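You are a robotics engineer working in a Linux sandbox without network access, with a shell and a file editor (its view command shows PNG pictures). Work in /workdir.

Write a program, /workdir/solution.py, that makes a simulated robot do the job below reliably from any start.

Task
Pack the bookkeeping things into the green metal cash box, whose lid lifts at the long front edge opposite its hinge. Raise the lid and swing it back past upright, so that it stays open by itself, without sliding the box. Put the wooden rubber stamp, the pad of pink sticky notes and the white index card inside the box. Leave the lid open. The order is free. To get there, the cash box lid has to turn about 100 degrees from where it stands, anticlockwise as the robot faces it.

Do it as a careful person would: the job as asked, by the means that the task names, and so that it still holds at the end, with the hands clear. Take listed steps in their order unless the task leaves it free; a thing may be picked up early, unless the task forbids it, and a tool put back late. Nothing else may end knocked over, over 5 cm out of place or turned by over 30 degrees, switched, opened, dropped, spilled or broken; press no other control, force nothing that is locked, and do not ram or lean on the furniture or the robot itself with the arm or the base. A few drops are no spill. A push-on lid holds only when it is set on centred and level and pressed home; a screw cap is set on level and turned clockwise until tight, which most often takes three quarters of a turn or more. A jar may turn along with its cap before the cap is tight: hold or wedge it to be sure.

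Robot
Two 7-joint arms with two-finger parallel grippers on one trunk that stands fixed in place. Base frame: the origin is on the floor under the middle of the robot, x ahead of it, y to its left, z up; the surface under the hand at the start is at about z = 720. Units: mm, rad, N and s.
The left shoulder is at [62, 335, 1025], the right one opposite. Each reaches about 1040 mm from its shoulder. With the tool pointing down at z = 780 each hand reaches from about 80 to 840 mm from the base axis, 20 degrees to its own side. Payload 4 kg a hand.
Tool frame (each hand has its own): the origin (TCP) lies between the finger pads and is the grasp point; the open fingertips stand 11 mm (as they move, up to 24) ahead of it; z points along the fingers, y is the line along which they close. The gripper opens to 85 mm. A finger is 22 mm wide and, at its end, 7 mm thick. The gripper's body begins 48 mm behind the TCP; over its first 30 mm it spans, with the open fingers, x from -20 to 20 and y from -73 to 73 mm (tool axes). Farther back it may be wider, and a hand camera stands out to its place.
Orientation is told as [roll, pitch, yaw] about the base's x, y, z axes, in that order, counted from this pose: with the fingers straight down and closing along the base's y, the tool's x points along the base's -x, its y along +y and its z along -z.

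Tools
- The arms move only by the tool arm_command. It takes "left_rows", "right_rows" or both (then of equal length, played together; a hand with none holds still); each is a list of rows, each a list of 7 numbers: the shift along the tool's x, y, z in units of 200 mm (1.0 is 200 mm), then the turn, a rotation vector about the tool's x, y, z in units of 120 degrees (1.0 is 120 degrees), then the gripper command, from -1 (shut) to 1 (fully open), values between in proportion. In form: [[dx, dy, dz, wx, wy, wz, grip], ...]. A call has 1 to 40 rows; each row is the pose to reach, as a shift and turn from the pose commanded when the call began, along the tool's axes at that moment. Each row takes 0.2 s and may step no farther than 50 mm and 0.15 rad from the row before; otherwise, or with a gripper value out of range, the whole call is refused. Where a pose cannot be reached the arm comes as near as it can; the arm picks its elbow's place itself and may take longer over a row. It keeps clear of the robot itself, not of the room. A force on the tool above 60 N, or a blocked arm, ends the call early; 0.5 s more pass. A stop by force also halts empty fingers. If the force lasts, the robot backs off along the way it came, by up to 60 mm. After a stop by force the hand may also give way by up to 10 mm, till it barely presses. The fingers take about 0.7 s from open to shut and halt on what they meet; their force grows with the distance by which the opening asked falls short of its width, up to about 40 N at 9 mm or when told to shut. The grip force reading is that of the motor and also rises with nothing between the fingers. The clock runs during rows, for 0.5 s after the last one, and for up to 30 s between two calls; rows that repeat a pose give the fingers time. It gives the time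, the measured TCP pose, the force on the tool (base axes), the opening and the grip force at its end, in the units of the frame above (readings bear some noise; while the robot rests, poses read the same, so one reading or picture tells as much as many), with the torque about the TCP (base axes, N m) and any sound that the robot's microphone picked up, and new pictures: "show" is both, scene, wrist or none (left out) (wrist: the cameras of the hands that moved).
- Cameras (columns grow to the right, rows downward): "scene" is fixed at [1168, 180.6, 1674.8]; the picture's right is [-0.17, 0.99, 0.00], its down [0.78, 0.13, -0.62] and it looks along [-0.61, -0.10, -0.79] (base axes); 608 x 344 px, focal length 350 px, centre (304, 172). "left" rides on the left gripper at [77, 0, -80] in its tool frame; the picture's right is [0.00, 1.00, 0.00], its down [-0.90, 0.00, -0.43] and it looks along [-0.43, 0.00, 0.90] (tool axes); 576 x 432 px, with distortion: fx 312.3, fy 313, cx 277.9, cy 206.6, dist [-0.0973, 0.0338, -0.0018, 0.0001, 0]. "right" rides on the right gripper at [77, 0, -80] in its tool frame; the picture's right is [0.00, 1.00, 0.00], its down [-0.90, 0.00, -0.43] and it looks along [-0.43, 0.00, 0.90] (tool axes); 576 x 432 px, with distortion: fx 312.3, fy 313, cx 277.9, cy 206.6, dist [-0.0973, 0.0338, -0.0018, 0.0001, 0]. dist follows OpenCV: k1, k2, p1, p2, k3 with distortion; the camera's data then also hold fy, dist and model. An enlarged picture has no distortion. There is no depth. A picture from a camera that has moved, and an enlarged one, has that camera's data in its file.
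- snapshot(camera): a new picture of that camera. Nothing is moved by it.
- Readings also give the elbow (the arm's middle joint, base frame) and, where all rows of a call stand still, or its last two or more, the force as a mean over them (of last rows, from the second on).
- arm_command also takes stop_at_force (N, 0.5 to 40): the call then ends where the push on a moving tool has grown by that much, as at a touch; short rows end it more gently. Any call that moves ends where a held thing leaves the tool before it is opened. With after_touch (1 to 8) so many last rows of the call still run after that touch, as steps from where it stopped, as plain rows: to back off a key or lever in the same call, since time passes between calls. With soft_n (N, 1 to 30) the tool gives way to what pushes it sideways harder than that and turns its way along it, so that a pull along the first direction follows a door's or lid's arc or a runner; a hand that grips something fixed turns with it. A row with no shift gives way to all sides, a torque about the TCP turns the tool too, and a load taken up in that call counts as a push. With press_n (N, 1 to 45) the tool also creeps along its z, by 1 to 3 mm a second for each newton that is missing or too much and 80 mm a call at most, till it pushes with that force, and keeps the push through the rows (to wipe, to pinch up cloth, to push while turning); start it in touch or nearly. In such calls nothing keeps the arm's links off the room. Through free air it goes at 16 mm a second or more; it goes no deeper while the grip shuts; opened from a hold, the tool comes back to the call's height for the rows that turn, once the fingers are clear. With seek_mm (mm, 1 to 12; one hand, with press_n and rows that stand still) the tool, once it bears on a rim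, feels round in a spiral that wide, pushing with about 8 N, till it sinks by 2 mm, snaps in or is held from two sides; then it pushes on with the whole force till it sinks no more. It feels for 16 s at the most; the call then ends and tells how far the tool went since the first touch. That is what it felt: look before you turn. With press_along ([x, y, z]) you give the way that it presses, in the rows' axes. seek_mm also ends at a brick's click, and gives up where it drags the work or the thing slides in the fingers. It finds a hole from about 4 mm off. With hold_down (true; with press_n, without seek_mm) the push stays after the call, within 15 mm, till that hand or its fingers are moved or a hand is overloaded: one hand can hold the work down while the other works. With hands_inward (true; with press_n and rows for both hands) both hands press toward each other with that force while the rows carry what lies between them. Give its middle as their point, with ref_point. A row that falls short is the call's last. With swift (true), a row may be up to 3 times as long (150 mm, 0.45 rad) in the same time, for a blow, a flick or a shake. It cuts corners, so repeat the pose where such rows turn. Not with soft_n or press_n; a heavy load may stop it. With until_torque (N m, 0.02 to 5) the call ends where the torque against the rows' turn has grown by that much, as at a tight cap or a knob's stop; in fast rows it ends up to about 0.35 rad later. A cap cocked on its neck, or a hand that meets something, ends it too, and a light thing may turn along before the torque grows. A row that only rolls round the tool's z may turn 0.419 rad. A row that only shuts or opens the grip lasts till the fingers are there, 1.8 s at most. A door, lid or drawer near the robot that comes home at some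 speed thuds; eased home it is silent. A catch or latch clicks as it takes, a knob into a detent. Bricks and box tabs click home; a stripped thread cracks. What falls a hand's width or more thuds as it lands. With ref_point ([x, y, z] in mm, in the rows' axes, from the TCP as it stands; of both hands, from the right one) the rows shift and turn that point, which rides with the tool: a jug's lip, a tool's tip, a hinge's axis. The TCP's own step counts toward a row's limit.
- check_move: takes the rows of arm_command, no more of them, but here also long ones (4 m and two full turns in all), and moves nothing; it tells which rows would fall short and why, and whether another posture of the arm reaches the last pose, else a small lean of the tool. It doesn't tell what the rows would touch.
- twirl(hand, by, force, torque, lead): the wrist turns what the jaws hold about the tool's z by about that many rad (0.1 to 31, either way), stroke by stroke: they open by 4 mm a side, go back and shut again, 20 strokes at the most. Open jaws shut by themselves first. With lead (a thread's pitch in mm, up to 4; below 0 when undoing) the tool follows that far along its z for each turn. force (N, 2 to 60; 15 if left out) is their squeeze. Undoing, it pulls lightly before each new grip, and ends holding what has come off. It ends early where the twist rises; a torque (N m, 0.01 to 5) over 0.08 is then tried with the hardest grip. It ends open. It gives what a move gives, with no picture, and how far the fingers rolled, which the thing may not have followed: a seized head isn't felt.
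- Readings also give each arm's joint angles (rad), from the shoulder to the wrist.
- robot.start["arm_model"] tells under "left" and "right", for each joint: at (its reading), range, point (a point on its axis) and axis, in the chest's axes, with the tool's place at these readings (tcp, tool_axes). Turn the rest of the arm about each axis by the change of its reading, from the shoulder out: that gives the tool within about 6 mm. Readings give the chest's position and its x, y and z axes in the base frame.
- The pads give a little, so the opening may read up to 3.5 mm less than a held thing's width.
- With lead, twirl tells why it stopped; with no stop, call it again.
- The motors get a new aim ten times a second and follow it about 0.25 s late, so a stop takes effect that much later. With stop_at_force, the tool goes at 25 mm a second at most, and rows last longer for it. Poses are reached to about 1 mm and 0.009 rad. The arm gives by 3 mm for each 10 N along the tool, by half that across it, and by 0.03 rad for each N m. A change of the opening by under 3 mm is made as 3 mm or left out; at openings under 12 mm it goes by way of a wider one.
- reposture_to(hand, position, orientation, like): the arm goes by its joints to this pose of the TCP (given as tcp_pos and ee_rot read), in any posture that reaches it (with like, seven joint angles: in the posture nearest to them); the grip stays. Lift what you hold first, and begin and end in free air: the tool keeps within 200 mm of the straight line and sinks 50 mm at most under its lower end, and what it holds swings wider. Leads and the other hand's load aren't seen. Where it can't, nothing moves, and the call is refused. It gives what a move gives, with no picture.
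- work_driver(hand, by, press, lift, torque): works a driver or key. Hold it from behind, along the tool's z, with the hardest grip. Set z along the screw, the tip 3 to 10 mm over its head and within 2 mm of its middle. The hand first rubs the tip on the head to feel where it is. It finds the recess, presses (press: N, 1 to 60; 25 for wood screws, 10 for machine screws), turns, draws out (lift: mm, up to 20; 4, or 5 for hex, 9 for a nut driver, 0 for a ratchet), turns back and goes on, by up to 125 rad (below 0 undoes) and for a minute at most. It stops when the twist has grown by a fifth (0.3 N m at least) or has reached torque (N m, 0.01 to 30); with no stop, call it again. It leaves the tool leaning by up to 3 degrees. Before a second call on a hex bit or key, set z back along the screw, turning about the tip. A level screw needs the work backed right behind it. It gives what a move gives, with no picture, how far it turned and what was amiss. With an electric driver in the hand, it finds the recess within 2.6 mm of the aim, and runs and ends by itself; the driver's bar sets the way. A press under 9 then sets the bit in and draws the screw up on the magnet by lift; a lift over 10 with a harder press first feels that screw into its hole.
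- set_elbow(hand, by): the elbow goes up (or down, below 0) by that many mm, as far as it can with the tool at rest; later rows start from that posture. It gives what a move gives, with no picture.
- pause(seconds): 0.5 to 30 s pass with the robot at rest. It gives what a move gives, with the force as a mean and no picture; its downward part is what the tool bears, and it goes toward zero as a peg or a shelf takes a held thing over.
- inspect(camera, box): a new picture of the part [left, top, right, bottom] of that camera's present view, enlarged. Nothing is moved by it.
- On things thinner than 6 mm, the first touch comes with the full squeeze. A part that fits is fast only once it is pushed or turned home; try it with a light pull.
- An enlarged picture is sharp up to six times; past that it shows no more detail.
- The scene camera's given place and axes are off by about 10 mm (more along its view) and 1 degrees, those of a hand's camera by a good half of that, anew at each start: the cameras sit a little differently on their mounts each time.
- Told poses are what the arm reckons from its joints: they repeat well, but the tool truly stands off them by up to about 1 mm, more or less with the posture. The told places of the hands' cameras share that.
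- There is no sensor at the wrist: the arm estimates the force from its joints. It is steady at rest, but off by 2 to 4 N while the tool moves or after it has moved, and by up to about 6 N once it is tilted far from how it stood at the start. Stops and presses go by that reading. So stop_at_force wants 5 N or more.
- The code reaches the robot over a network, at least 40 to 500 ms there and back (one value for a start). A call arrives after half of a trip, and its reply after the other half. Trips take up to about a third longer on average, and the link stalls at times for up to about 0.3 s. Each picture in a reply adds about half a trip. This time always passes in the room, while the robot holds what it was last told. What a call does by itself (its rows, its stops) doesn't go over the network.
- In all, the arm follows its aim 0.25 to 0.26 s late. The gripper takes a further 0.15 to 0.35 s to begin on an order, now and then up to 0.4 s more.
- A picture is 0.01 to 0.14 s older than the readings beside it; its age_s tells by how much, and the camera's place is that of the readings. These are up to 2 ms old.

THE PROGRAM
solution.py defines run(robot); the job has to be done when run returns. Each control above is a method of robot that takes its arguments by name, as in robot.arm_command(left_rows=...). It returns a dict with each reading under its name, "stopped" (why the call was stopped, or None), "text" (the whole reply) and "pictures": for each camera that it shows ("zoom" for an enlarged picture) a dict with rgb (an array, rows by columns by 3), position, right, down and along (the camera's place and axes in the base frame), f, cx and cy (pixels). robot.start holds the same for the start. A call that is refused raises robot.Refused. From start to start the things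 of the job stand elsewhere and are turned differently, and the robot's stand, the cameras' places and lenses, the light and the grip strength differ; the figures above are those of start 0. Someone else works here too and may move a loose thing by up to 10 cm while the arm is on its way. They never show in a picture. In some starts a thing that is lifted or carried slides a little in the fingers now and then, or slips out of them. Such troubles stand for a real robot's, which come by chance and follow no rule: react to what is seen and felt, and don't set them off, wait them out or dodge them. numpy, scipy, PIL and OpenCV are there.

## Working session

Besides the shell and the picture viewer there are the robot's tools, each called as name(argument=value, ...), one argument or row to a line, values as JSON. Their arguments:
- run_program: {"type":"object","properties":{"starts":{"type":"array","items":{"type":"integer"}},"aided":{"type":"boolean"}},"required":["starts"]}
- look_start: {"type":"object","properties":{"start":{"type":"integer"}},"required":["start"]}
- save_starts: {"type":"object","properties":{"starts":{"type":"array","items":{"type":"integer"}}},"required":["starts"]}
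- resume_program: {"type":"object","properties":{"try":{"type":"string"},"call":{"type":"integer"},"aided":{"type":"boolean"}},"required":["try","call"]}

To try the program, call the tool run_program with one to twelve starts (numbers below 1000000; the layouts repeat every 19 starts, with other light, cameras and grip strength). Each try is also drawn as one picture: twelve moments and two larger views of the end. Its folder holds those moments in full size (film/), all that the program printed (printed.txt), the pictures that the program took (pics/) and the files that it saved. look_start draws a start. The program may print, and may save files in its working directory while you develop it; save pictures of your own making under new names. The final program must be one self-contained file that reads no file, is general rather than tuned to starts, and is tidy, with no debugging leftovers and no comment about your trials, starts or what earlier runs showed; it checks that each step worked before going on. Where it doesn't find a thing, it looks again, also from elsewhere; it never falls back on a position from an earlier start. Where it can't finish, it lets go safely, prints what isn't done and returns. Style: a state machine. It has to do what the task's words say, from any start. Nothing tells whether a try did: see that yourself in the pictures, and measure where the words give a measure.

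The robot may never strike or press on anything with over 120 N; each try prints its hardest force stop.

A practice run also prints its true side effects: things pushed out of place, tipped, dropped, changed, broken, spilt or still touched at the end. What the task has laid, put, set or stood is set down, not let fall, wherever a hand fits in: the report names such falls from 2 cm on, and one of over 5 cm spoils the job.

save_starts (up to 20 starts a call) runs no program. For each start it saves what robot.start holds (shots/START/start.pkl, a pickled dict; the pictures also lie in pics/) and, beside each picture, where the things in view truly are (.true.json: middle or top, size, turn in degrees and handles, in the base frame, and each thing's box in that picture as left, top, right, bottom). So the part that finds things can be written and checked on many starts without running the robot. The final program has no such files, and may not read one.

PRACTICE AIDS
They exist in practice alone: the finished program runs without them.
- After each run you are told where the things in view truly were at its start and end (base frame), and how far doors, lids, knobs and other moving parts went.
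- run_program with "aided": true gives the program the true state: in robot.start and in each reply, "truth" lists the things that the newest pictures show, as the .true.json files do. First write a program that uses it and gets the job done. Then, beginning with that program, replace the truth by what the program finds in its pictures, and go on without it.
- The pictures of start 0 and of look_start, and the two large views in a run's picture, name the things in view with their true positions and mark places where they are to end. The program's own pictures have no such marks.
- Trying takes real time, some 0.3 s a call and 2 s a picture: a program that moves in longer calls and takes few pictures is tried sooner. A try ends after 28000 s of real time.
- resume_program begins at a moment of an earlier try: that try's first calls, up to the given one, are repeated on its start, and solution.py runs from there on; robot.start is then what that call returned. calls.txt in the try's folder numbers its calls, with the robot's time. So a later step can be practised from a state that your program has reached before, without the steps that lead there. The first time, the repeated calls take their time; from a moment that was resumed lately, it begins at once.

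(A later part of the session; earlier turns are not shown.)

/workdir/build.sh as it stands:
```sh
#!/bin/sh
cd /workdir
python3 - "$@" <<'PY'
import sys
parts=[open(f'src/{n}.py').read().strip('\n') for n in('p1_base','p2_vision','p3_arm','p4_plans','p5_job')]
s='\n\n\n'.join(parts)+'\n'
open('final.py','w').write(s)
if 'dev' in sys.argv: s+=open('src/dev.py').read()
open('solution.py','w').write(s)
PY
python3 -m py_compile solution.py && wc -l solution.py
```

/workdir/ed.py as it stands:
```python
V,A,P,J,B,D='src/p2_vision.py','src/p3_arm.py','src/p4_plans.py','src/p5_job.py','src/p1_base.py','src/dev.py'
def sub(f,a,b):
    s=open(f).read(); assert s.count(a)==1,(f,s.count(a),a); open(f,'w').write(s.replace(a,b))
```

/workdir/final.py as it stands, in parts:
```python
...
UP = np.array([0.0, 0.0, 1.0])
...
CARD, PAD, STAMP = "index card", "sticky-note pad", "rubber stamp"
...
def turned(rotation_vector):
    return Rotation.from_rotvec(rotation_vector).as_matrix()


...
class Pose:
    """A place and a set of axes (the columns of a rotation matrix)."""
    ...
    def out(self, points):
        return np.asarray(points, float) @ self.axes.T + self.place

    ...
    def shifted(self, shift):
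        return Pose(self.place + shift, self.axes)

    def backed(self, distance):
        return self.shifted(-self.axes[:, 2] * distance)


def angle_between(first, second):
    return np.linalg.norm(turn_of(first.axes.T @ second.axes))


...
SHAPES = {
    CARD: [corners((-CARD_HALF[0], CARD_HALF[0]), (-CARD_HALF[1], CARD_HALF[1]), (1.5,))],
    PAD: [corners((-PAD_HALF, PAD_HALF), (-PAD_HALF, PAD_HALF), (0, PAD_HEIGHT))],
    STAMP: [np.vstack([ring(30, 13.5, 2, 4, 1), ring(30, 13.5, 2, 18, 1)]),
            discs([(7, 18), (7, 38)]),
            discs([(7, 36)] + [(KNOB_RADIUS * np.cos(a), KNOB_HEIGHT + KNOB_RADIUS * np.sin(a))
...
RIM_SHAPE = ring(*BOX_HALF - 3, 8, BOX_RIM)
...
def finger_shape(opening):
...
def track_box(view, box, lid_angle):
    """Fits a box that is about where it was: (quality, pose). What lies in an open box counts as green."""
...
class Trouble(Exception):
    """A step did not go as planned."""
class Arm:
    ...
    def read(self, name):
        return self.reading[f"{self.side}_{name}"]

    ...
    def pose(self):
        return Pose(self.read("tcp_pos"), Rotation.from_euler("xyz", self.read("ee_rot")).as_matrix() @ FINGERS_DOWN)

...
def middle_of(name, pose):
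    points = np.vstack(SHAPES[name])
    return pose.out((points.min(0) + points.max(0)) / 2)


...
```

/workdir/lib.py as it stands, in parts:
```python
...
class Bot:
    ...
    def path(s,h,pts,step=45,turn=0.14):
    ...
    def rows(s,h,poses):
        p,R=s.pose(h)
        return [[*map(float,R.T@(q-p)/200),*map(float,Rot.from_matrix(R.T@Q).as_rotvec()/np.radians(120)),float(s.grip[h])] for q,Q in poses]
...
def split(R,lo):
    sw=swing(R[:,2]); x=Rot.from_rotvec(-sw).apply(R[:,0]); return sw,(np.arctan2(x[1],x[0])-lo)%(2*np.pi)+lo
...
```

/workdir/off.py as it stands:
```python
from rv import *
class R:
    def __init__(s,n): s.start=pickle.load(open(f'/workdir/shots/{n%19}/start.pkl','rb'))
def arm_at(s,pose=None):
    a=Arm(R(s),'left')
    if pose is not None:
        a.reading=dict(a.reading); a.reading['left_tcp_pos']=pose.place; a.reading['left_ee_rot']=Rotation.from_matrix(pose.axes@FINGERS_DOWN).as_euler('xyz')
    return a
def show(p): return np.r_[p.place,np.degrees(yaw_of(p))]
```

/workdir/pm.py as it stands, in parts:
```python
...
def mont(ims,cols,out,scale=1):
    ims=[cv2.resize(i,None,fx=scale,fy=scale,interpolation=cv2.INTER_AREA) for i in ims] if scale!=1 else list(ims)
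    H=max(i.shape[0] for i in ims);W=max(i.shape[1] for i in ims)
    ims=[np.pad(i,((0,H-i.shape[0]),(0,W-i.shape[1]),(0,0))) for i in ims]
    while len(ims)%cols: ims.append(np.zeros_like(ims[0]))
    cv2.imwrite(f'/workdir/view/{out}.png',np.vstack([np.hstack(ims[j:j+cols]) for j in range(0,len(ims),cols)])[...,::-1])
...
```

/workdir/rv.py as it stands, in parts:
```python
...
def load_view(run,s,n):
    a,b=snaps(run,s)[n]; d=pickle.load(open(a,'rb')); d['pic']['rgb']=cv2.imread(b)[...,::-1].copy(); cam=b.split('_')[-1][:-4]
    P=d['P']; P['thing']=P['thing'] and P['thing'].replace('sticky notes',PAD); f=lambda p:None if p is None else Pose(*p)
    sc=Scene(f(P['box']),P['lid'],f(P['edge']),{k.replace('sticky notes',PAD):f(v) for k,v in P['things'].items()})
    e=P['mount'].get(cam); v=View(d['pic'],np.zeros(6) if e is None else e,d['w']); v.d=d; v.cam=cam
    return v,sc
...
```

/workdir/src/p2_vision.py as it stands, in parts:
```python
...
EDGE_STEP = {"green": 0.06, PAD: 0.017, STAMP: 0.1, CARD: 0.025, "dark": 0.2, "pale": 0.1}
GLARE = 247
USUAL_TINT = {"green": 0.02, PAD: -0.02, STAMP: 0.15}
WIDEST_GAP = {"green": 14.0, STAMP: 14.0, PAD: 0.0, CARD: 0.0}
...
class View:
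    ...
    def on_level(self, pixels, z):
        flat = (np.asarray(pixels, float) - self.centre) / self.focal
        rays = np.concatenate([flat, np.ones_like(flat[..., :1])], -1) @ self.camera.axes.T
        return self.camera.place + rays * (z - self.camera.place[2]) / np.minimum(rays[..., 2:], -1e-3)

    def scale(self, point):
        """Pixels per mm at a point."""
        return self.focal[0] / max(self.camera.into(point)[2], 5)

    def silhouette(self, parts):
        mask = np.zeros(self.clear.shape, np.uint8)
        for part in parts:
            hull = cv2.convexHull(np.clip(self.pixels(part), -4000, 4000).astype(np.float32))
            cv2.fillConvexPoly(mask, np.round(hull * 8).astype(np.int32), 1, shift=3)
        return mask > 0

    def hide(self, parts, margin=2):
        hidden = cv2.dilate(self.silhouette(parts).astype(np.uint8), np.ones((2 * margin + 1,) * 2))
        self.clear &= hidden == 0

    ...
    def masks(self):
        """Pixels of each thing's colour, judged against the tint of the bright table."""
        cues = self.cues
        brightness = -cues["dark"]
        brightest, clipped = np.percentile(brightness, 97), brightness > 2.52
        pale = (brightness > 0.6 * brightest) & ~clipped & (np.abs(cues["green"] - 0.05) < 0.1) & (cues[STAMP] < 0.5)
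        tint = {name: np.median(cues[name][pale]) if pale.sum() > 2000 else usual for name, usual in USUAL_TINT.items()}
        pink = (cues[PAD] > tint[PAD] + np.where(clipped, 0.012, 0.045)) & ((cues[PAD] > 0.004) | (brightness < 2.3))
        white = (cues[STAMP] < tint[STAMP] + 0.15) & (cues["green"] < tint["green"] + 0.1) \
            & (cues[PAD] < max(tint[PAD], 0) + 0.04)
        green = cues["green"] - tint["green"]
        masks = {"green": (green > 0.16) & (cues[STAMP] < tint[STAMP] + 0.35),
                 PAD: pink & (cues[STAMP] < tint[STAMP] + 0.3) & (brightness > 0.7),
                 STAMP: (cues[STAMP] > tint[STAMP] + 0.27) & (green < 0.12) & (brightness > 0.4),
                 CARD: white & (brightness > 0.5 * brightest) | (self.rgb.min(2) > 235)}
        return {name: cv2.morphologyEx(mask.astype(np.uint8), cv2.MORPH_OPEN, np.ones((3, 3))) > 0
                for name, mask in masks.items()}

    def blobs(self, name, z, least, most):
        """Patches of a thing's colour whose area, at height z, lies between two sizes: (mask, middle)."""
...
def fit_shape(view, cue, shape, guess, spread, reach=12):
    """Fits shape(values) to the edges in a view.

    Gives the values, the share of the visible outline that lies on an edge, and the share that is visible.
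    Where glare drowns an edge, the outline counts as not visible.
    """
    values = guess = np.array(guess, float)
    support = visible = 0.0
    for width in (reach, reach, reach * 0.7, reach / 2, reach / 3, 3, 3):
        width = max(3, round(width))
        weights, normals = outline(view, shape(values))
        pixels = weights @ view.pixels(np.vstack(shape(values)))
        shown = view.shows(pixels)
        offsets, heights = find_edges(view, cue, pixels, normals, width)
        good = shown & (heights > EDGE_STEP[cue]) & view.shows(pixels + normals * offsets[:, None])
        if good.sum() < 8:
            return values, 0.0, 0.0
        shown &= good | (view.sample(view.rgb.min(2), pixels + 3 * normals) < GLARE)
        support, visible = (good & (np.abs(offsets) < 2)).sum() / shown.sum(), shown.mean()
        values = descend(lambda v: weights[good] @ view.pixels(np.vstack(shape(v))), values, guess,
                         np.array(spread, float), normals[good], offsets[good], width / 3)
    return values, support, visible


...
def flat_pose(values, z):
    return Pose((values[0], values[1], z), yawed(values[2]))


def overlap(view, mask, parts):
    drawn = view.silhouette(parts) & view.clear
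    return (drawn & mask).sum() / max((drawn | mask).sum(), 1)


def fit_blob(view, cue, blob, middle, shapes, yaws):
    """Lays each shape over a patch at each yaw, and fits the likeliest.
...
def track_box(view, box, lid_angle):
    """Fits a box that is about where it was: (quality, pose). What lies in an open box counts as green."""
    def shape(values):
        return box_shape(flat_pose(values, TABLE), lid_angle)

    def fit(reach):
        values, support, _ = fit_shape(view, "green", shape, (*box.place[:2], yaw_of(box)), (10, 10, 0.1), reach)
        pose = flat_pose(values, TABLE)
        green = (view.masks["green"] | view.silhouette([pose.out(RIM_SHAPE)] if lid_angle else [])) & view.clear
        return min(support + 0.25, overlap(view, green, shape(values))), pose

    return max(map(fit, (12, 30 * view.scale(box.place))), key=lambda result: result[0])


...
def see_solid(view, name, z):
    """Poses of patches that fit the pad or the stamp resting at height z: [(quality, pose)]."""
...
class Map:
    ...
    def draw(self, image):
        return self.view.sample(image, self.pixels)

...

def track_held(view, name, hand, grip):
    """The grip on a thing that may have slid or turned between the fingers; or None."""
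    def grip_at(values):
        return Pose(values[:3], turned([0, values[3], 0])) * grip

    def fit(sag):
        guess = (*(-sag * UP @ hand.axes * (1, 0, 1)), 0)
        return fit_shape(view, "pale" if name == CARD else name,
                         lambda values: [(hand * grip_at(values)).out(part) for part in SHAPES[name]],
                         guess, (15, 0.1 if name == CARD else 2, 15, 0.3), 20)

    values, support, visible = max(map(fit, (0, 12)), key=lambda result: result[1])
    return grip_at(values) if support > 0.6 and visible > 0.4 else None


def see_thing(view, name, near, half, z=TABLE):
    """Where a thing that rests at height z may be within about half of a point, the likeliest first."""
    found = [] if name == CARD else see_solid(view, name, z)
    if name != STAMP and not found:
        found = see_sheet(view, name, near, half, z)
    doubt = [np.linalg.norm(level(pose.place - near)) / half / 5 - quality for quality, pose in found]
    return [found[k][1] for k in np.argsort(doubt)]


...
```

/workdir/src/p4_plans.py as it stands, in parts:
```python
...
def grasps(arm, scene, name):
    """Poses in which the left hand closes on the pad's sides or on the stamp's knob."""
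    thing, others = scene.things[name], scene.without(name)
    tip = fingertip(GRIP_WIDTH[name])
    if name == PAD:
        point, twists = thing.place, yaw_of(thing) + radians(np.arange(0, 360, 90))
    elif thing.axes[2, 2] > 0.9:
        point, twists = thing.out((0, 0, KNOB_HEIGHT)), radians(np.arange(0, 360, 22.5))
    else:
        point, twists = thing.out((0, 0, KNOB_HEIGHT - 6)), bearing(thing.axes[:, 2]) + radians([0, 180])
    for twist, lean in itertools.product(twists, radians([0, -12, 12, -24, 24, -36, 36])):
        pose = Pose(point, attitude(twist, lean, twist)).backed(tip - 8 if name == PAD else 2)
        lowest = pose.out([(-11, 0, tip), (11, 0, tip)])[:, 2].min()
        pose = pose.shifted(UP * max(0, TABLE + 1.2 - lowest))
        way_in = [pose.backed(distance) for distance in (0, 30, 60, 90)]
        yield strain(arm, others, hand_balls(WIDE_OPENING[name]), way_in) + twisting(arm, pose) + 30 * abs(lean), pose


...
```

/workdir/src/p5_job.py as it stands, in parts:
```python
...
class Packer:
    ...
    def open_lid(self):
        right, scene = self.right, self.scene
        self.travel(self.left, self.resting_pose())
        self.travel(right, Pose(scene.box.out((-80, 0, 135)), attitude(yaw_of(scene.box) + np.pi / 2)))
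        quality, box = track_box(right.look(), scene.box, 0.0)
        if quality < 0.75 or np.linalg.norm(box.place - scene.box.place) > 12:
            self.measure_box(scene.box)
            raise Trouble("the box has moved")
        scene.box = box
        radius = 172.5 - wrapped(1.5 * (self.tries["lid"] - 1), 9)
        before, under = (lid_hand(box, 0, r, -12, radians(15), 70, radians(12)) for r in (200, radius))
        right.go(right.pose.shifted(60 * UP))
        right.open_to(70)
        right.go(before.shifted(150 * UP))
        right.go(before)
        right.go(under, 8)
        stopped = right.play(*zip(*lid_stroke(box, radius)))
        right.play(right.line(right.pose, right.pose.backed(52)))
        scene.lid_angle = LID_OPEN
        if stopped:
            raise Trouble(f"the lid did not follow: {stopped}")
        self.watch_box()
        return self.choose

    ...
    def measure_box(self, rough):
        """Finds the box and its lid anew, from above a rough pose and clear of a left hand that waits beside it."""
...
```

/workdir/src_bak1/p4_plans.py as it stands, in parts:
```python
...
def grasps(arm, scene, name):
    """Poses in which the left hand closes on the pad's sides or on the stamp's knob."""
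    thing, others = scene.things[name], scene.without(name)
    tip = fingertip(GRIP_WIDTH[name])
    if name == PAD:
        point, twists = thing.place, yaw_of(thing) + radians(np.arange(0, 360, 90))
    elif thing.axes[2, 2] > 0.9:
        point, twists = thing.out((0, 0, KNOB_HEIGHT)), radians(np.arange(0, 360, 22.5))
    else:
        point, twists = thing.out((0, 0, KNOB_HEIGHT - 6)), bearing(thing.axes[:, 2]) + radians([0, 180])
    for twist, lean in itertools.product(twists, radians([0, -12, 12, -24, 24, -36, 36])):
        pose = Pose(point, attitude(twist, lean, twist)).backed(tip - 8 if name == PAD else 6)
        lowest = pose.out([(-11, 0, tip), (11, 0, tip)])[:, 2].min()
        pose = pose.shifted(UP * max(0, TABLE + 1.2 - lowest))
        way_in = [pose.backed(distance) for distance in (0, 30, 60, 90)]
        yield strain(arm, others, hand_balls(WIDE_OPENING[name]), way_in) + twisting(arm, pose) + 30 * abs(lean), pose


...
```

View /workdir/view/a.png

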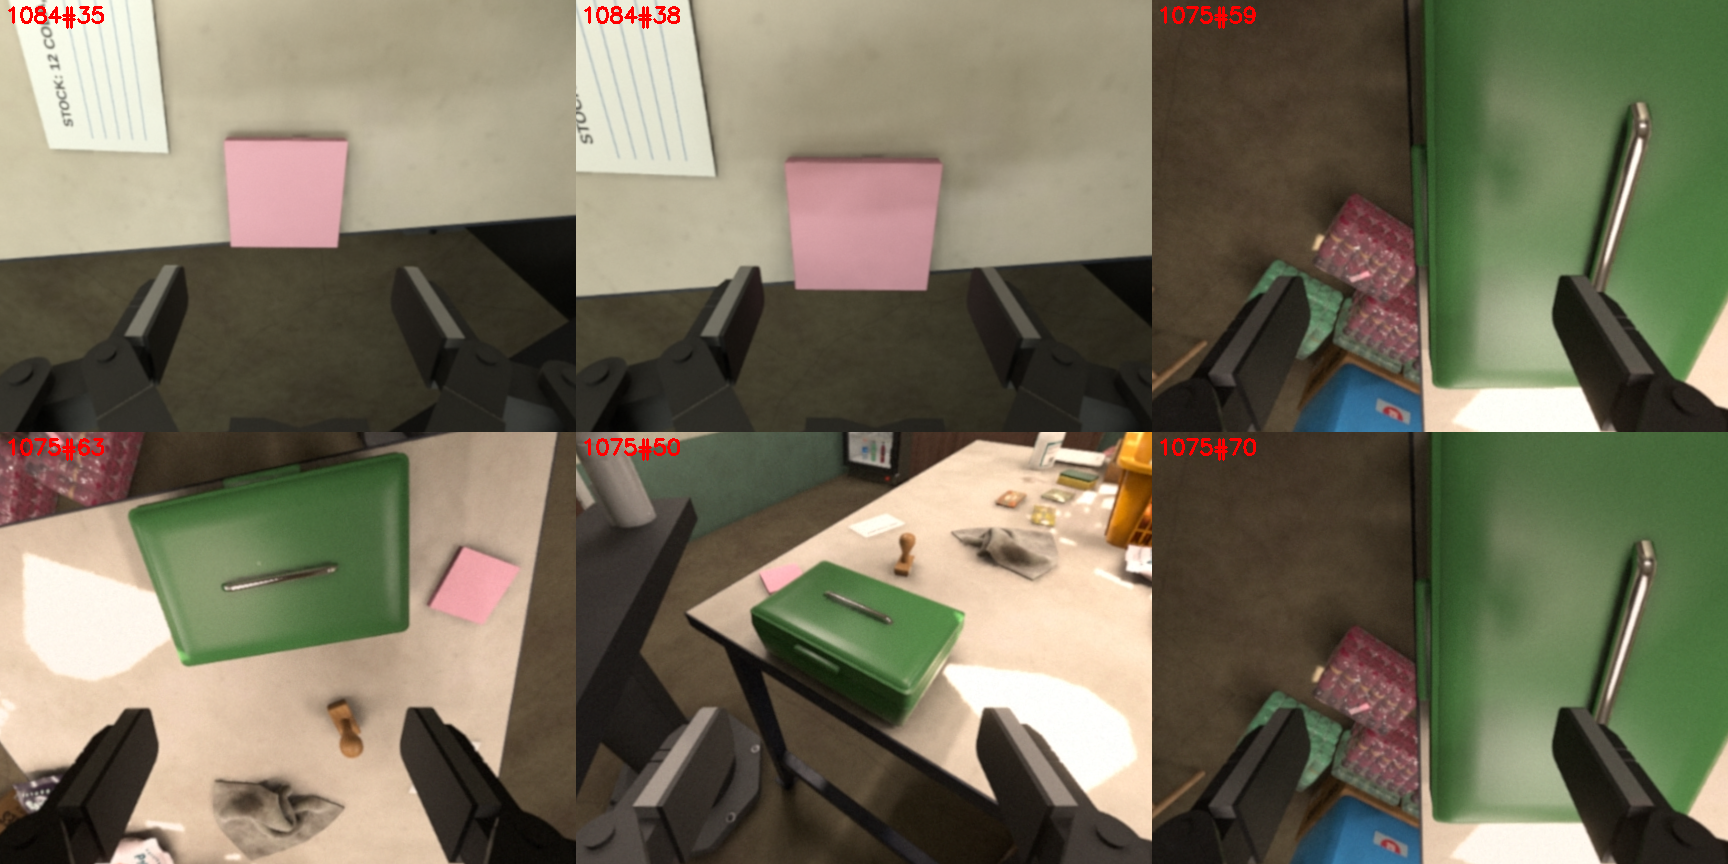

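```bash
cd /workdir && cat > t36.py <<'E'
from off import *
ims=[]
for a in sys.argv[1:]:
    run,s,n,name=a.split(':'); name={'p':PAD,'s':STAMP,'c':CARD,'g':'green'}[name]
    v,sc=load_view(run,s,int(n)); im=v.rgb.copy(); im[v.masks[name]]=(im[v.masks[name]]*0.4+(0,0,150)).astype(np.uint8); im[~v.clear]//=2
    cues=v.cues; b=-cues['dark']; br=np.percentile(b,97); pale=(b>0.6*br)&(b<=2.52)&(np.abs(cues['green']-0.05)<0.1)&(cues[STAMP]<0.5)
    print(a,pale.sum(),{k:round(float(np.median(cues[k][pale])),3) for k in('green',PAD,STAMP)})
    if name in(PAD,STAMP):
        print([(int(m.sum()/v.scale(c)**2),c) for m,c in v.blobs(name,728,300,1e6)])
    P=v.d['P']
    if P['grip'] is not None:
        hand,grip=Pose(*P['left']),Pose(*P['grip']); im=draw(v,[(hand*grip).out(p) for p in SHAPES[name]],im)
        for sag in(0,12):
            r=fit_shape(v,name,lambda x:[(hand*Pose(x[:3],turned([0,x[3],0]))*grip).out(p) for p in SHAPES[name]],(*(-sag*UP@hand.axes*(1,0,1)),0),(15,2,15,0.3),20); print(r[0]*(1,1,1,57),r[1:])
    ims.append(lab(im,a))
mont(ims,3,'a',1)
E
python3 t36.py 038:1084:38:p 038:1075:59:g 038:1027:181:s 038:1030:185:s 038:1075:274:s 038:68:173:s 038:1098:196:s 038:1084:234:s 038:69:137:s
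```

```text
038:1084:38:p 137853 {'green': 0.052, 'sticky-note pad': -0.052, 'rubber stamp': 0.189}
[(5169, array([494.9, 148. , 728. ]))]
038:1075:59:g 10994 {'green': 0.114, 'sticky-note pad': -0.114, 'rubber stamp': 0.142}
038:1027:181:s 80836 {'green': 0.032, 'sticky-note pad': -0.032, 'rubber stamp': 0.122}
[(4782, array([298.4, -99.1, 728. ]))]
[-5.1 -1.1 -4.4  2.6] (np.float64(0.5274725274725275), np.float64(0.5481927710843374))
[  4.6  -8.9  -2.6 -11.8] (np.float64(0.48936170212765956), np.float64(0.6714285714285714))
038:1030:185:s 81476 {'green': 0.005, 'sticky-note pad': -0.005, 'rubber stamp': 0.216}
[(3487, array([401.9, -40.5, 728. ])), (415, array([ 281.3, -118.5,  728. ]))]
[ 6.5  0.6 -4.1 -8.9] (np.float64(0.7166666666666667), np.float64(0.4878048780487805))
[ 6.3  0.6 -3.9 -8.7] (np.float64(0.7333333333333333), np.float64(0.4878048780487805))
038:1075:274:s 73463 {'green': -0.01, 'sticky-note pad': 0.01, 'rubber stamp': 0.167}
[(4319, array([369.1, -66.3, 728. ]))]
[-0.7  8.9  6.2  2.5] (np.float64(0.49504950495049505), np.float64(0.7372262773722628))
[ 23.3   9.7  -0.9 -18.7] (np.float64(0.5684210526315789), np.float64(0.811965811965812))
038:68:173:s 97229 {'green': 0.078, 'sticky-note pad': -0.078, 'rubber stamp': 0.218}
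[(5005, array([361.2, -96.2, 728. ]))]
[ 3.3  0.6 -1.8 -6.7] (np.float64(0.5857142857142857), np.float64(0.49645390070921985))
[ 3.2  0.6 -1.7 -6.6] (np.float64(0.5857142857142857), np.float64(0.49645390070921985))
038:1098:196:s 61707 {'green': 0.051, 'sticky-note pad': -0.051, 'rubber stamp': 0.098}
[(3045, array([438.4,  -0.1, 728. ]))]
[ 5.6  0.  -1.7 -6.8] (np.float64(0.9122807017543859), np.float64(0.4672131147540984))
[ 5.1  0.1 -1.3 -6.5] (np.float64(0.896551724137931), np.float64(0.47540983606557374))
038:1084:234:s 84431 {'green': 0.053, 'sticky-note pad': -0.053, 'rubber stamp': 0.17}
[(4168, array([388.6, -75.6, 728. ]))]
[ 0.7 -0.5  4.4 -0.6] (np.float64(0.9052631578947369), np.float64(0.6785714285714286))
[ 0.6 -0.5  4.5 -0.6] (np.float64(0.9052631578947369), np.float64(0.6785714285714286))
038:69:137:s 109777 {'green': 0.034, 'sticky-note pad': -0.034, 'rubber stamp': 0.172}
[(4108, array([392.5, -89.6, 728. ])), (607, array([ 313.4, -202.9,  728. ]))]
[ 1.5 -0.8  1.1 -2.3] (np.float64(0.813953488372093), np.float64(0.6417910447761194))
[ 1.3 -0.8  1.3 -2.1] (np.float64(0.7931034482758621), np.float64(0.6541353383458647))
```

View /workdir/view/a.png

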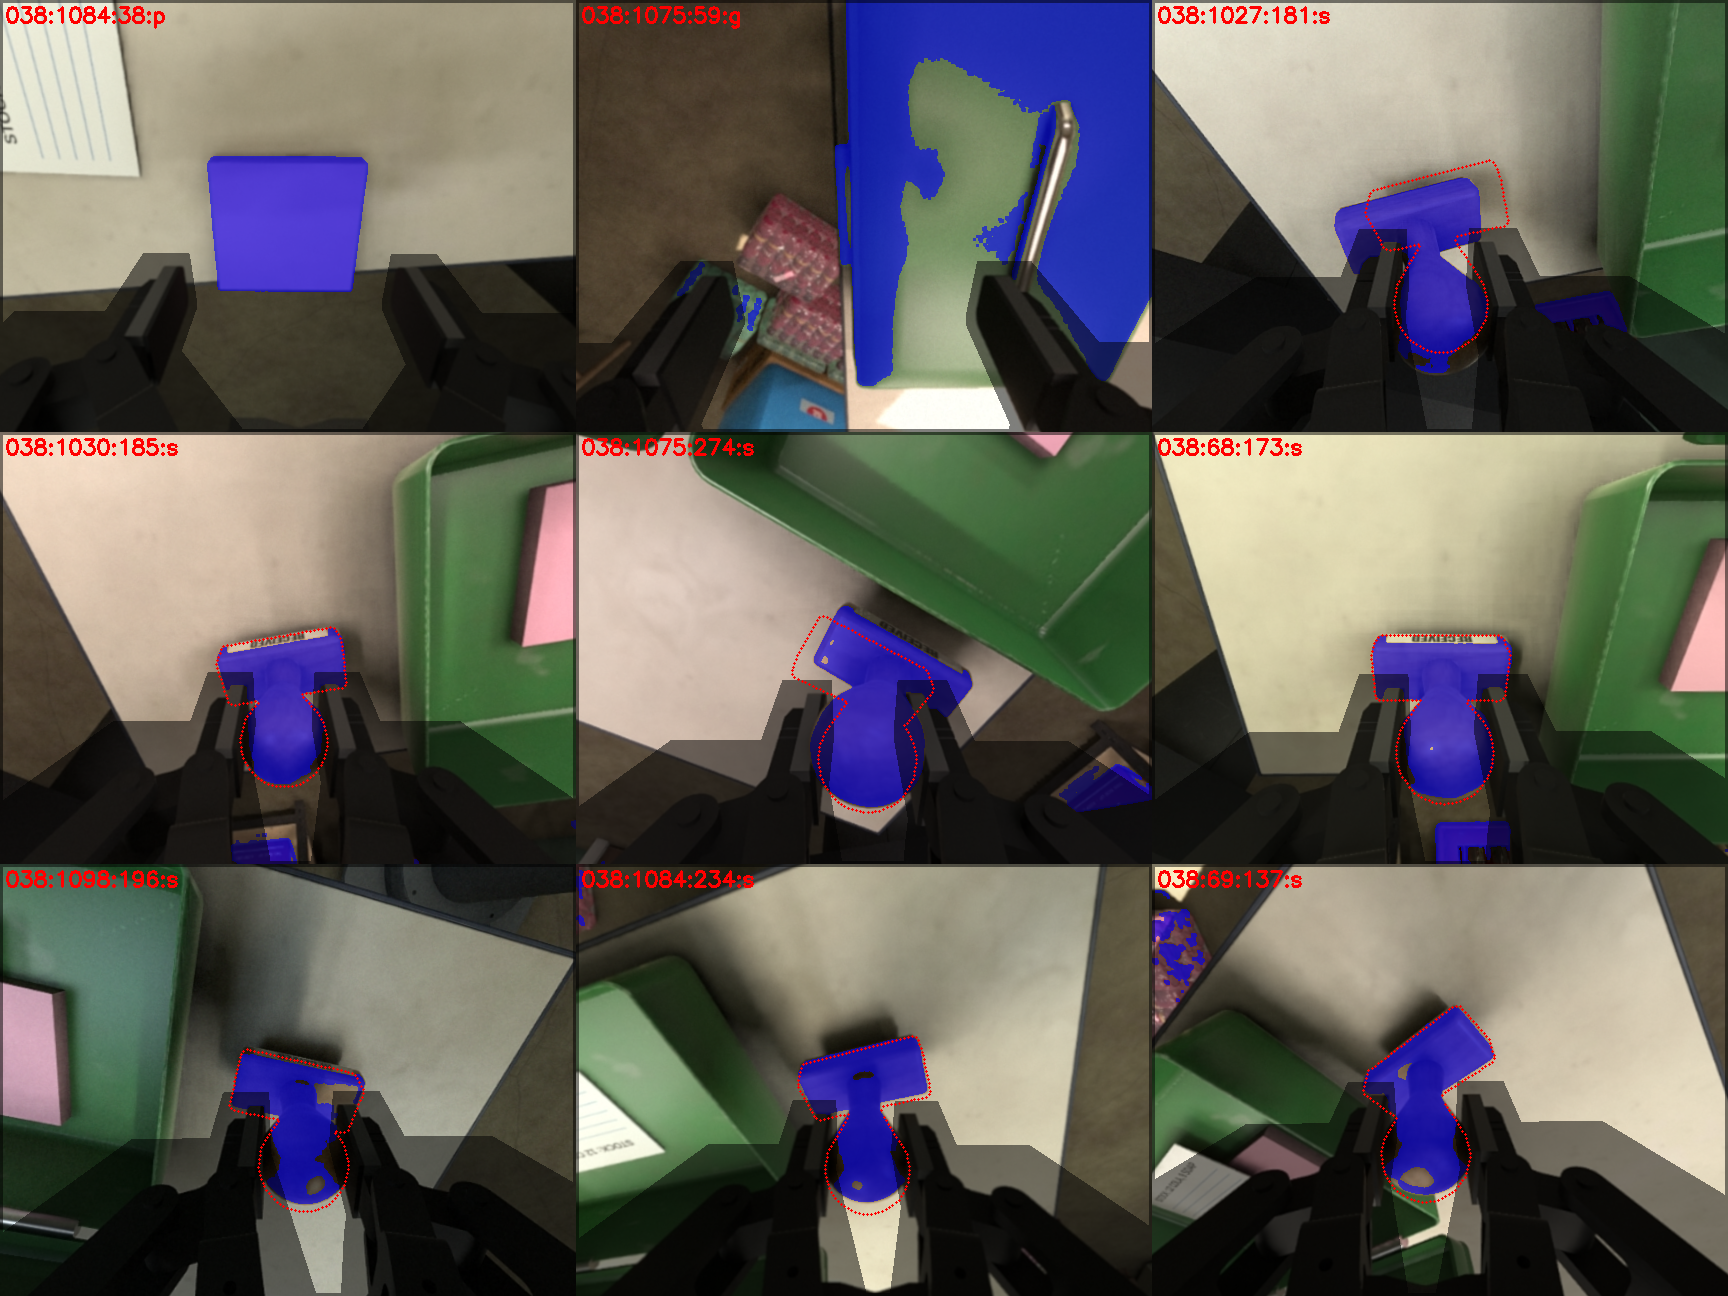

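```bash
cd /workdir && python3 lg.py 038 1027 160 197 v | cut -c1-250; python3 lg.py 038 1075 255 291 v | cut -c1-250; python3 - <<'E'
from off import *
v,sc=load_view('038',1084,38)
blob,mid=next(v.blobs(PAD,728,2200,10000))
shape=lambda values:[flat_pose(values,720).out(p) for p in SHAPES[PAD]]
for yaw in radians(np.arange(0,90,20)):
    values=np.array([mid[0],mid[1],yaw]); rows, columns = np.nonzero((v.silhouette(shape(values)) & v.clear)[::2, ::2])
    values[:2] += (mid - v.on_level((2 * columns.mean(), 2 * rows.mean()), mid[2]))[:2]
    print(values,overlap(v,blob,shape(values)),fit_shape(v,PAD,shape,values,(30,30,.5),np.clip(np.sqrt(blob.sum()) / 6, 4, 25)))
print(fit_blob(v,PAD,blob,mid,[shape],radians(np.arange(0,90,20))), see_solid(v,PAD,720))
print(sc.things.keys(), {k:show(p) for k,p in sc.things.items()})
E
```

```text
 #161 arm_ l n=24 [496.1,-226.1,836.1] F [-0.5,-0.3,0.2] w 85.1 0.1
 #162 arm_ l n=1 [496.4,-226,839.1] F [-0.1,-0.7,-0.4] w 85.1 0.1
 #163 snap left  T:card [518,-250,732],-45,8
 see_sheet card [(0.8,[515.6,-251.9,724,136.6],1.0)]
STATE locate stamp | box [485 -223.3 720 44.3] 105.0 edge [538.9 250.7 720 134.9] {rubber: [594.3,-34.6,720,-7 ],sticky: [486.7,-196.1,724,44.1],index : [515.6,-251.9,724,136.6]}
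 #165 arm_ l n=24 [594.6,-34.9,889.3] F [0.5,0.1,-1.9] w 85.1 0.0
 #166 snap left 
 see_solid stamp [(0.98,[593.5,-33.4,720,-6.8],1.0)]
STATE grasp stamp | box [485 -223.3 720 44.3] 105.0 edge [538.9 250.7 720 134.9] {sticky: [486.7,-196.1,724,44.1],index : [515.6,-251.9,724,136.6],rubber: [593.5,-33.4,720,-6.8]}
 #168 arm_ l n=3 [600.8,-16,873.2] F [1.6,-2.1,-0.2] w 85.1 0.0
 #169 snap left 
 see_solid stamp [(0.96,[593.8,-33.1,720,-6.7],1.0)]
 #171 arm_ l n=2 [597.1,-24,827.2] F [-0.8,-0.3,0.5] w 85.1 0.1
 #172 snap left 
 see_solid stamp [(0.96,[594.1,-32.6,720,-6.5],1.0)]
 #173 arm_ l n=3 [597.1,-23.8,827.6] F [-0.3,-0.1,0] w 60.3 0.0
 #174 arm_ l n=1 [597,-26.3,814] F [1.3,-1.2,-0.8] w 60.3 0.1
 #175 arm_ l n=8 stop_at [594,-32.7,783] F [0.2,-0.8,-2.5] w 60.3 0.0
 #176 arm_ l n=3 [594,-32.6,783.2] F [0.1,-1.1,-2.3] w 31.1 44.7
 #177 arm_ l n=3 [593.8,-32,799.4] F [1.6,-0.2,-2.3] w 31.1 44.5
STATE set_down stamp | box [485 -223.3 720 44.3] 105.0 edge [538.9 250.7 720 134.9] {sticky: [486.7,-196.1,724,44.1],index : [515.6,-251.9,724,136.6],rubber: [594.1,-32.6,720,-6.5]}
 carry stamp len 378 z 56.0 56.0 53.0 inside 83.0 twist [68 28.] cpu 0.6
 #179 arm_ l n=16 [345,-80.6,794.7] F [1.1,0.2,0.1] w 29.6 44.9
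 #180 snap right  T:stamp [341,-76,779],-54,14
 track_box (0.95,[478.7,-226.2,720,45.2],105.0)
 #181 snap left 
 track_held stamp None
 carry stamp len 230 z 51.0 112.0 72.0 inside 98.0 twist [28 28.] cpu 1.1
 #183 arm_ l n=10 [409.4,-200.7,815.6] F [0.3,-2.2,0.4] w 29.6 44.9
 #184 arm_ l n=1 [407.5,-200.9,813.8] F [0.7,-0.8,-0.2] w 29.6 44.9
 #185 arm_ l n=3 stop_at [407.5,-200.2,800.1] F [0.8,-1,-0.5] w 29.6 44.5
 #186 arm_ l n=12 stop_at [407.9,-201.3,784.5] F [0.7,-1.3,0.3] w 29.6 45.0 stopped in row 12 (left hand): the force on the tool changed by as much as was asked; the commanded pose now lies on the rows line,as far along as the tool got
 #187 arm_ l n=3 [408.1,-200.5,784.7] F [0.9,-0.5,-0.1] w 59.9 0.1
 #188 arm_ l n=4 [408,-201.1,852] F [0.7,-1.5,-0.9] w 59.9 0.1
STATE check stamp | box [485 -223.3 720 44.3] 105.0 edge [538.9 250.7 720 134.9] {sticky: [486.7,-196.1,724,44.1],index : [515.6,-251.9,724,136.6],rubber: [407.5,-201.1,724,-45.7]}
 #190 arm_ l n=17 [378.7,-156.7,877.8] F [0.7,-1.6,-0.9] w 85.1 0.0
 #191 snap left  T:stamp [407,-199,763],-58,0
 see_solid stamp [(0.7,[406.6,-199.4,724,118.6],1.0)]
STATE review stamp | box [485 -223.3 720 44.3] 105.0 edge [538.9 250.7 720 134.9] {sticky: [486.7,-196.1,724,44.1],index : [515.6,-251.9,724,136.6],rubber: [406.6,-199.4,724,118.6]}
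 #193 arm_ l n=4 [421,-138.6,958.2] F [-0.7,-0.1,-0.4] w 85.1 0.1
 #194 snap left 
 see_colour_in_box pad [482.2 -183.1 720 44.3]
 see_colour_in_box card [515.8 -248.6 720 44.3]
 see_colour_in_box stamp [404.8 -201.2 720 44.3]
 #196 arm_ l n=14 [503.1,264,1005.8] F [0.2,-1.8,-1.2] w 85.1 0.0
 #197 snap right 
 track_box (0.83,[479,-225.8,720,44.9],105.0)
STATE finish stamp | box [485 -223.3 720 44.3] 105.0 edge [538.9 250.7 720 134.9] {sticky: [486.7,-196.1,724,44.1],index : [515.6,-251.9,724,136.6],rubber: [406.6,-199.4,724,118.6]}
STATE report stamp | box [485 -223.3 720 44.3] 105.0 edge [538.9 250.7 720 134.9] {sticky: [486.7,-196.1,724,44.1],index : [515.6,-251.9,724,136.6],rubber: [406.6,-199.4,724,118.6]}
END cpu 33.04737188 {box: 1,survey: 1,lid: 1,pad: 3,recover: 1,(take anew,pad): 1,card: 1,stamp: 1,review: 1}
 #255 arm_ l n=24 [609.6,48.6,878.9] F [-1.3,-0.7,-0.6] w 85.2 0.0
 #256 arm_ l n=1 [611.2,48.3,879] F [-0.8,-1.1,-0.5] w 85.2 0.0
 #257 snap left 
 see_solid stamp [(0.97,[657.1,23.9,720,60.1],1.0)]
STATE grasp stamp | box [518.6 -186.5 720 45.3] 105.0 edge [580.7 292 720 134.8] {sticky: [519.4,-158.8,724,45.4],index : [562.1,-238.8,724,46.1],rubber: [657.1,23.9,720,60.1]}
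 #259 arm_ l n=5 [657.9,23.5,875] F [-0.5,-0.1,1.2] w 85.2 0.2
 #260 arm_ l n=1 [656.6,24.5,873.5] F [0.8,-0.2,0.5] w 85.2 0.1
 #261 snap left 
 see_solid stamp [(0.95,[657.6,23.9,720,60.2],1.0)]
 #263 arm_ l n=2 [657.9,24,828.6] F [-0.8,-1.1,-0.4] w 85.2 0.2
 #264 snap left 
 see_solid stamp [(0.75,[657.9,23.3,720,60.4],1.0)]
 #265 arm_ l n=3 [657.8,23.9,828.5] F [-0.8,-0.8,-0.9] w 60.4 0.0
 #266 arm_ l n=1 [657.9,23.4,815] F [-1,-0.3,-0.1] w 60.4 0.0
 #267 arm_ l n=1 [657.3,23.4,813.3] F [-0.2,-0.1,0.4] w 60.4 0.0
 #268 arm_ l n=8 stop_at [659,23,783.9] F [-0.7,-0.1,0.5] w 60.4 0.0
 #269 arm_ l n=3 [659.2,23.6,784.4] F [-0.8,-1.1,2.1] w 30.8 40.1
 #270 arm_ l n=3 [658.5,23.4,800] F [-0.9,-0.1,-0.2] w 30.8 39.3
STATE set_down stamp | box [518.6 -186.5 720 45.3] 105.0 edge [580.7 292 720 134.8] {sticky: [519.4,-158.8,724,45.4],index : [562.1,-238.8,724,46.1],rubber: [657.9,23.3,720,60.4]}
 carry stamp len 466 z 57.0 57.0 53.0 inside 54.0 twist [-0 -15.] cpu 1.6
 #272 arm_ l n=19 [398.3,-68.1,795.4] F [-0.9,-0.2,0.3] w 29.6 39.6
 #273 snap right  T:stamp [408,-75,780],49,15
 track_box (0.96,[522.5,-181.9,720,45.1],105.0)
 #274 snap left 
 track_held stamp None
 carry stamp len 179 z 52.0 112.0 72.0 inside 127.0 twist [-15 -15.] cpu 1.4
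 #276 arm_ l n=7 [441,-151.9,816.1] F [-1,-0.3,0.9] w 29.6 39.8
 #277 arm_ l n=4 stop_at [440.4,-150.6,799.2] F [-1.3,-0.8,0.7] w 29.6 40.3
 #278 arm_ l n=11 stop_at [441.3,-152.4,794.3] F [-0.6,0.2,1.8] w 29.6 39.9 stopped in row 7 (left hand): the force on the tool changed by as much as was asked; the commanded pose now lies on the rows line,as far along as the tool got
 #279 arm_ l n=3 [440.9,-151.1,794.1] F [-1,-1.2,-0.1] w 60.0 0.0
 #280 arm_ l n=4 [440.3,-151.5,860.5] F [0.2,-1,0.2] w 60.0 0.0
STATE check stamp | box [518.6 -186.5 720 45.3] 105.0 edge [580.7 292 720 134.8] {sticky: [519.4,-158.8,724,45.4],index : [562.1,-238.8,724,46.1],rubber: [440.6,-151.5,724,45.3]}
 #282 arm_ l n=10 [408.8,-109.2,879.7] F [-0.3,-1.8,0.7] w 85.2 0.0
 #283 snap left  T:stamp [429,-145,762],53,40 T:box [520,-188,746],-45,0
 see_solid stamp []
 see_colour_in_box stamp [431.7 -147.2 720 45.3]
STATE review stamp | box [518.6 -186.5 720 45.3] 105.0 edge [580.7 292 720 134.8] {sticky: [519.4,-158.8,724,45.4],index : [562.1,-238.8,724,46.1],rubber: [431.7,-147.2,720,45.3]}
 #285 arm_ l n=3 [448.9,-107.8,956.2] F [-1.8,-1.7,0.1] w 85.2 0.0
 #286 arm_ l n=1 [448.6,-106.7,957.5] F [-0.8,-1.6,0.4] w 85.2 0.0
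 #287 snap left 
 see_colour_in_box pad [520.8 -159.1 720 45.3]
 see_colour_in_box card [560.8 -234.9 720 45.3]
 see_colour_in_box stamp [429.7 -147.7 720 45.3]
 #289 arm_ l n=13 [504.9,264.7,1003.8] F [-1.1,-0.8,0.2] w 85.2 0.3
 #290 arm_ l n=1 [503.3,264.2,1004.9] F [-0.5,-0.3,-0.3] w 85.2 0.1
 #291 snap right 
 track_box (0.96,[523.2,-182.3,720,45.2],105.0)
STATE finish stamp | box [518.6 -186.5 720 45.3] 105.0 edge [580.7 292 720 134.8] {sticky: [519.4,-158.8,724,45.4],index : [562.1,-238.8,724,46.1],rubber: [431.7,-147.2,720,45.3]}
STATE report stamp | box [518.6 -186.5 720 45.3] 105.0 edge [580.7 292 720 134.8] {sticky: [519.4,-158.8,724,45.4],index : [562.1,-238.8,724,46.1],rubber: [431.7,-147.2,720,45.3]}
END cpu 45.788043629 {box: 1,survey: 1,(park,stamp): 1,recover: 8,lid: 8,pad: 2,card: 1,stamp: 1,review: 1}
[491.7 152.    0. ] 0.7086942038640907 (array([489.9, 152.7,   0.7]), np.float64(0.4642857142857143), np.float64(1.0))
[491.7 152.5   0.3] 0.7830319888734353 (array([489.9, 152.6,   0.7]), np.float64(0.5071428571428571), np.float64(1.0))
[491.4 152.2   0.7] 0.9509646302250804 (array([489.9, 152.6,   0.7]), np.float64(0.5142857142857142), np.float64(1.0))
[491.2 152.    1. ] 0.7750582750582751 (array([489.9, 152.7,   0.7]), np.float64(0.5142857142857142), np.float64(1.0))
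[491.5 151.8   1.4] 0.7077600897792926 (array([489.9, 152.6,   0.7]), np.float64(0.5071428571428571), np.float64(1.0))
(np.float64(0.5142857142857142), 0, array([489.9, 152.6,   0.7])) []
dict_keys(['rubber stamp', 'sticky-note pad']) {'rubber stamp': array([593.2, -31.4, 720. ,  -5.7]), 'sticky-note pad': array([490.1, 153.3, 720. ,  39.4])}
```

```bash
cd /workdir && python3 - <<'E'
from ed import *
sub(P,".backed(tip - 8 if name == PAD else 2)",".backed(tip - 8 if name == PAD else 6)")
s=open(V).read()
a=s.index('def track_held('); b=s.index('def see_thing(')
s=s[:a]+'''def track_held(view, name, hand, grip):
    """The grip on a thing that may have sagged, shifted or swung between the fingers; or None."""
    def grip_at(values):
        return Pose(values[1:4] - values[0] * UP @ hand.axes * (1, 0, 1), turned([*values[4:], 0])) * grip

    def shape(values):
        return [(hand * grip_at(values)).out(part) for part in SHAPES[name]]

    fits = [fit_shape(view, "pale" if name == CARD else name, shape, (sag, 0, 0, 0, 0, 0), HELD_SPREAD[name], reach)
            for sag, reach in ((0, 20), (0, 40), (12, 20))]
    values, support, visible = max(fits, key=lambda result: round(result[1], 1))
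    return grip_at(values) if support > 0.6 and visible > 0.4 else None


'''+s[b:]
open(V,'w').write(s)
sub(V,'''GLARE = 247
''','''# How far a held thing may be off: straight down, along the tool's x, y and z, and about its x and y.
HELD_SPREAD = {PAD: (15, 3, 2, 1, 0.01, 0.3), STAMP: (15, 1, 1, 1, 0.3, 0.3), CARD: (1, 15, 0.1, 15, 0.001, 0.3)}
GLARE = 247
''')
sub(V,'''    support = visible = 0.0
    for width''','''    support = visible = 0.0
    near = max(2, 1.6 * view.scale(np.vstack(shape(guess)).mean(0)))
    for width''')
sub(V,"        width = max(3, round(width))\n","        width = round(max(near + 1, width))\n")
sub(V,"(np.abs(offsets) < 2)).sum() / shown.sum()","(np.abs(offsets) < near)).sum() / shown.sum()")
sub(V,"(np.abs(cues[\"green\"] - 0.05) < 0.1)","(np.abs(cues[\"green\"] - 0.03) < 0.07)")
sub(V,'''(cues[STAMP] < tint[STAMP] + 0.35),
''','''(cues[STAMP] < tint[STAMP] + 0.35),
                 "sheen": green > 0.04,
''')
sub(V,'''        green = (view.masks["green"] | view.silhouette([pose.out(RIM_SHAPE)] if lid_angle else [])) & view.clear
        return min(support + 0.25, overlap(view, green, shape(values))), pose
''','''        green = view.masks["green"] | view.masks["sheen"] & view.silhouette(shape(values)) \\
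            | view.silhouette([pose.out(RIM_SHAPE)] if lid_angle else [])
        return min(support + 0.25, overlap(view, green & view.clear, shape(values))), pose
''')
sub(V,"What lies in an open box counts as green.","Its sheen and its contents count as green.")
sub(J,'''            self.measure_box(scene.box)
            raise Trouble("the box has moved")
        scene.box = box
''','''            box = scene.box
            self.measure_box(box)
            if np.linalg.norm(box.place - scene.box.place) > 6:
                raise Trouble("the box has moved")
        scene.box = box
''')
E
cat > t37.py <<'E'
# held-thing tracking on run views, as it was and with a wrong belief about the grip
from off import *
import re
for d in sorted(glob.glob('/workdir/runs/03[89]_start*')+glob.glob('/workdir/runs/0[4-9]*_start*')):
    run,s=re.match(r'.*/(\d+)_start(\d+)',d).groups()
    if not os.path.exists(d+'/log.txt') or int(run)<int(sys.argv[2]): continue
    L=open(d+'/log.txt').read().split('\n')
    for i,l in enumerate(L):
        if 'track_held' in l and sys.argv[1] in l:
            n=int(re.match(r'  #(\d+)',L[i-1])[1]); v,sc=load_view(run,s,n); P=v.d['P']; name=P['thing']; hand,grip=Pose(*P['left']),Pose(*P['grip'])
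            if name==CARD: v.hide([hand.out(part) for part in finger_shape(0)], 4)
            out=[]
            for off in (0,8,16):
                g=grip.shifted(off*UP@hand.axes*(1,0,1)); r=track_held(v,name,hand,g)
                out.append('None' if r is None else f'{np.linalg.norm(middle_of(name,r)-middle_of(name,g)):5.1f} {np.degrees(angle_between(r,g)):4.1f} |')
            print(run,s,n,*out)
E
python3 t37.py stamp 38; python3 t37.py pad 38;  python3 t37.py card 38
```

```text
038 1022 142   1.2  0.4 |   9.0  0.4 |  17.0  0.4 |
038 1027 181   9.8 12.9 |   5.5 12.9 |   9.2 13.0 |
038 1030 185   2.2  5.4 |   8.4  5.9 |  15.7  6.4 |
038 1030 208   1.5  0.6 |   9.3  0.7 |  17.2  0.7 |
038 1050 190   1.1  0.4 |   9.2  0.4 |  17.2  0.5 |
038 1072 137   0.7  1.2 |   8.5  1.1 |  16.3  1.5 |
038 1075 274   4.5 10.3 |  10.5 10.6 |  18.5 10.9 |
038 1084 234   4.5  0.6 |  12.4  0.7 |  20.5  0.6 |
038 1091 139   0.9  0.5 |   8.6  0.6 |  16.5  0.7 |
038 1098 196   3.0  3.7 |  10.3  4.0 |  17.6  4.4 |
038 61 170   1.0  0.8 |   8.6  0.9 |  16.7  0.9 |
038 68 173 None None None
038 69 137   2.1  1.5 |   9.9  1.6 |  17.7  1.8 |
038 1022 56   1.0  0.5 |   8.6  0.5 |  16.6  0.5 |
038 1027 75   5.8  0.7 |  13.8  0.7 |  21.8  0.7 |
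038 1027 98   2.1  0.5 |   9.8  0.5 |  17.7  0.5 |
038 1030 76   2.0  0.1 |   9.8  0.1 |  17.8  0.1 |
038 1050 115   1.0  0.3 |   8.9  0.3 |  16.9  0.3 |
038 1072 51   3.1  0.5 |  10.9  0.5 |  18.9  0.5 |
038 1075 188   1.5  0.4 |   9.2  0.4 |  17.2  0.4 |
038 1091 51   2.9  0.7 |  10.4  0.7 |  18.4  0.7 |
038 1098 78   6.1  1.2 |  14.1  1.3 |  22.1  1.3 |
038 1098 101   1.9  0.2 |   9.8  0.2 |  17.7  0.2 |
038 61 71   1.6  0.8 |   9.6  0.8 |  17.6  0.8 |
038 68 85   1.8  0.6 |   9.7  0.6 |  17.7  0.6 |
038 69 49   3.0  0.6 |  11.0  0.6 |  19.0  0.6 |
038 1022 111   1.0  0.0 |   7.0  0.1 |  13.1  0.1 |
038 1027 151   4.0  0.7 |   8.6  0.7 |  14.4  0.7 |
038 1030 130   2.6  0.5 |   4.6  0.5 |  10.6  0.5 |
038 1050 159   7.3  0.4 |  12.8  0.4 |  18.7  0.4 |
038 1072 106   3.4  0.3 |   8.1  0.3 |  12.9  0.3 |
038 1075 241   3.4  0.4 |   6.2  0.4 |  10.6  0.4 |
038 1084 201   2.4  0.2 |   7.7  0.2 |  13.7  0.2 |
038 1091 106   3.6  0.5 |   8.5  0.5 |  13.4  0.5 |
038 1098 166   6.7  0.5 |  11.3  0.5 |  16.9  0.6 |
038 61 137   1.5  1.8 |   6.4  1.8 |  11.9  1.8 |
038 68 140   1.9  0.0 |   5.8  0.0 |  10.5  0.0 |
038 69 104   1.1  1.0 |   7.1  1.0 |  13.2  0.9 |
```

```bash
cd /workdir && python3 - <<'E'
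from ed import *
sub(V,"if support > 0.6 and visible > 0.4 else None","if support > 0.5 and visible > 0.4 else None")
E
./build.sh dev; awk 'length>120{print FILENAME": "FNR}' final.py; python3 t37.py stamp 38 | grep " 68 "; python3 - <<'E'
from off import *
v,sc=load_view('038',1084,38); print(see_solid(v,PAD,720)[0][0])
v,sc=load_view('038',1075,59); print(track_box(v,sc.box,0.0)[0])
E
```

```text
1794 solution.py
038 68 173   1.3  5.0 |   7.1  5.7 |   4.4  3.4 |
0.8928571428571429
0.9406760414103753
```

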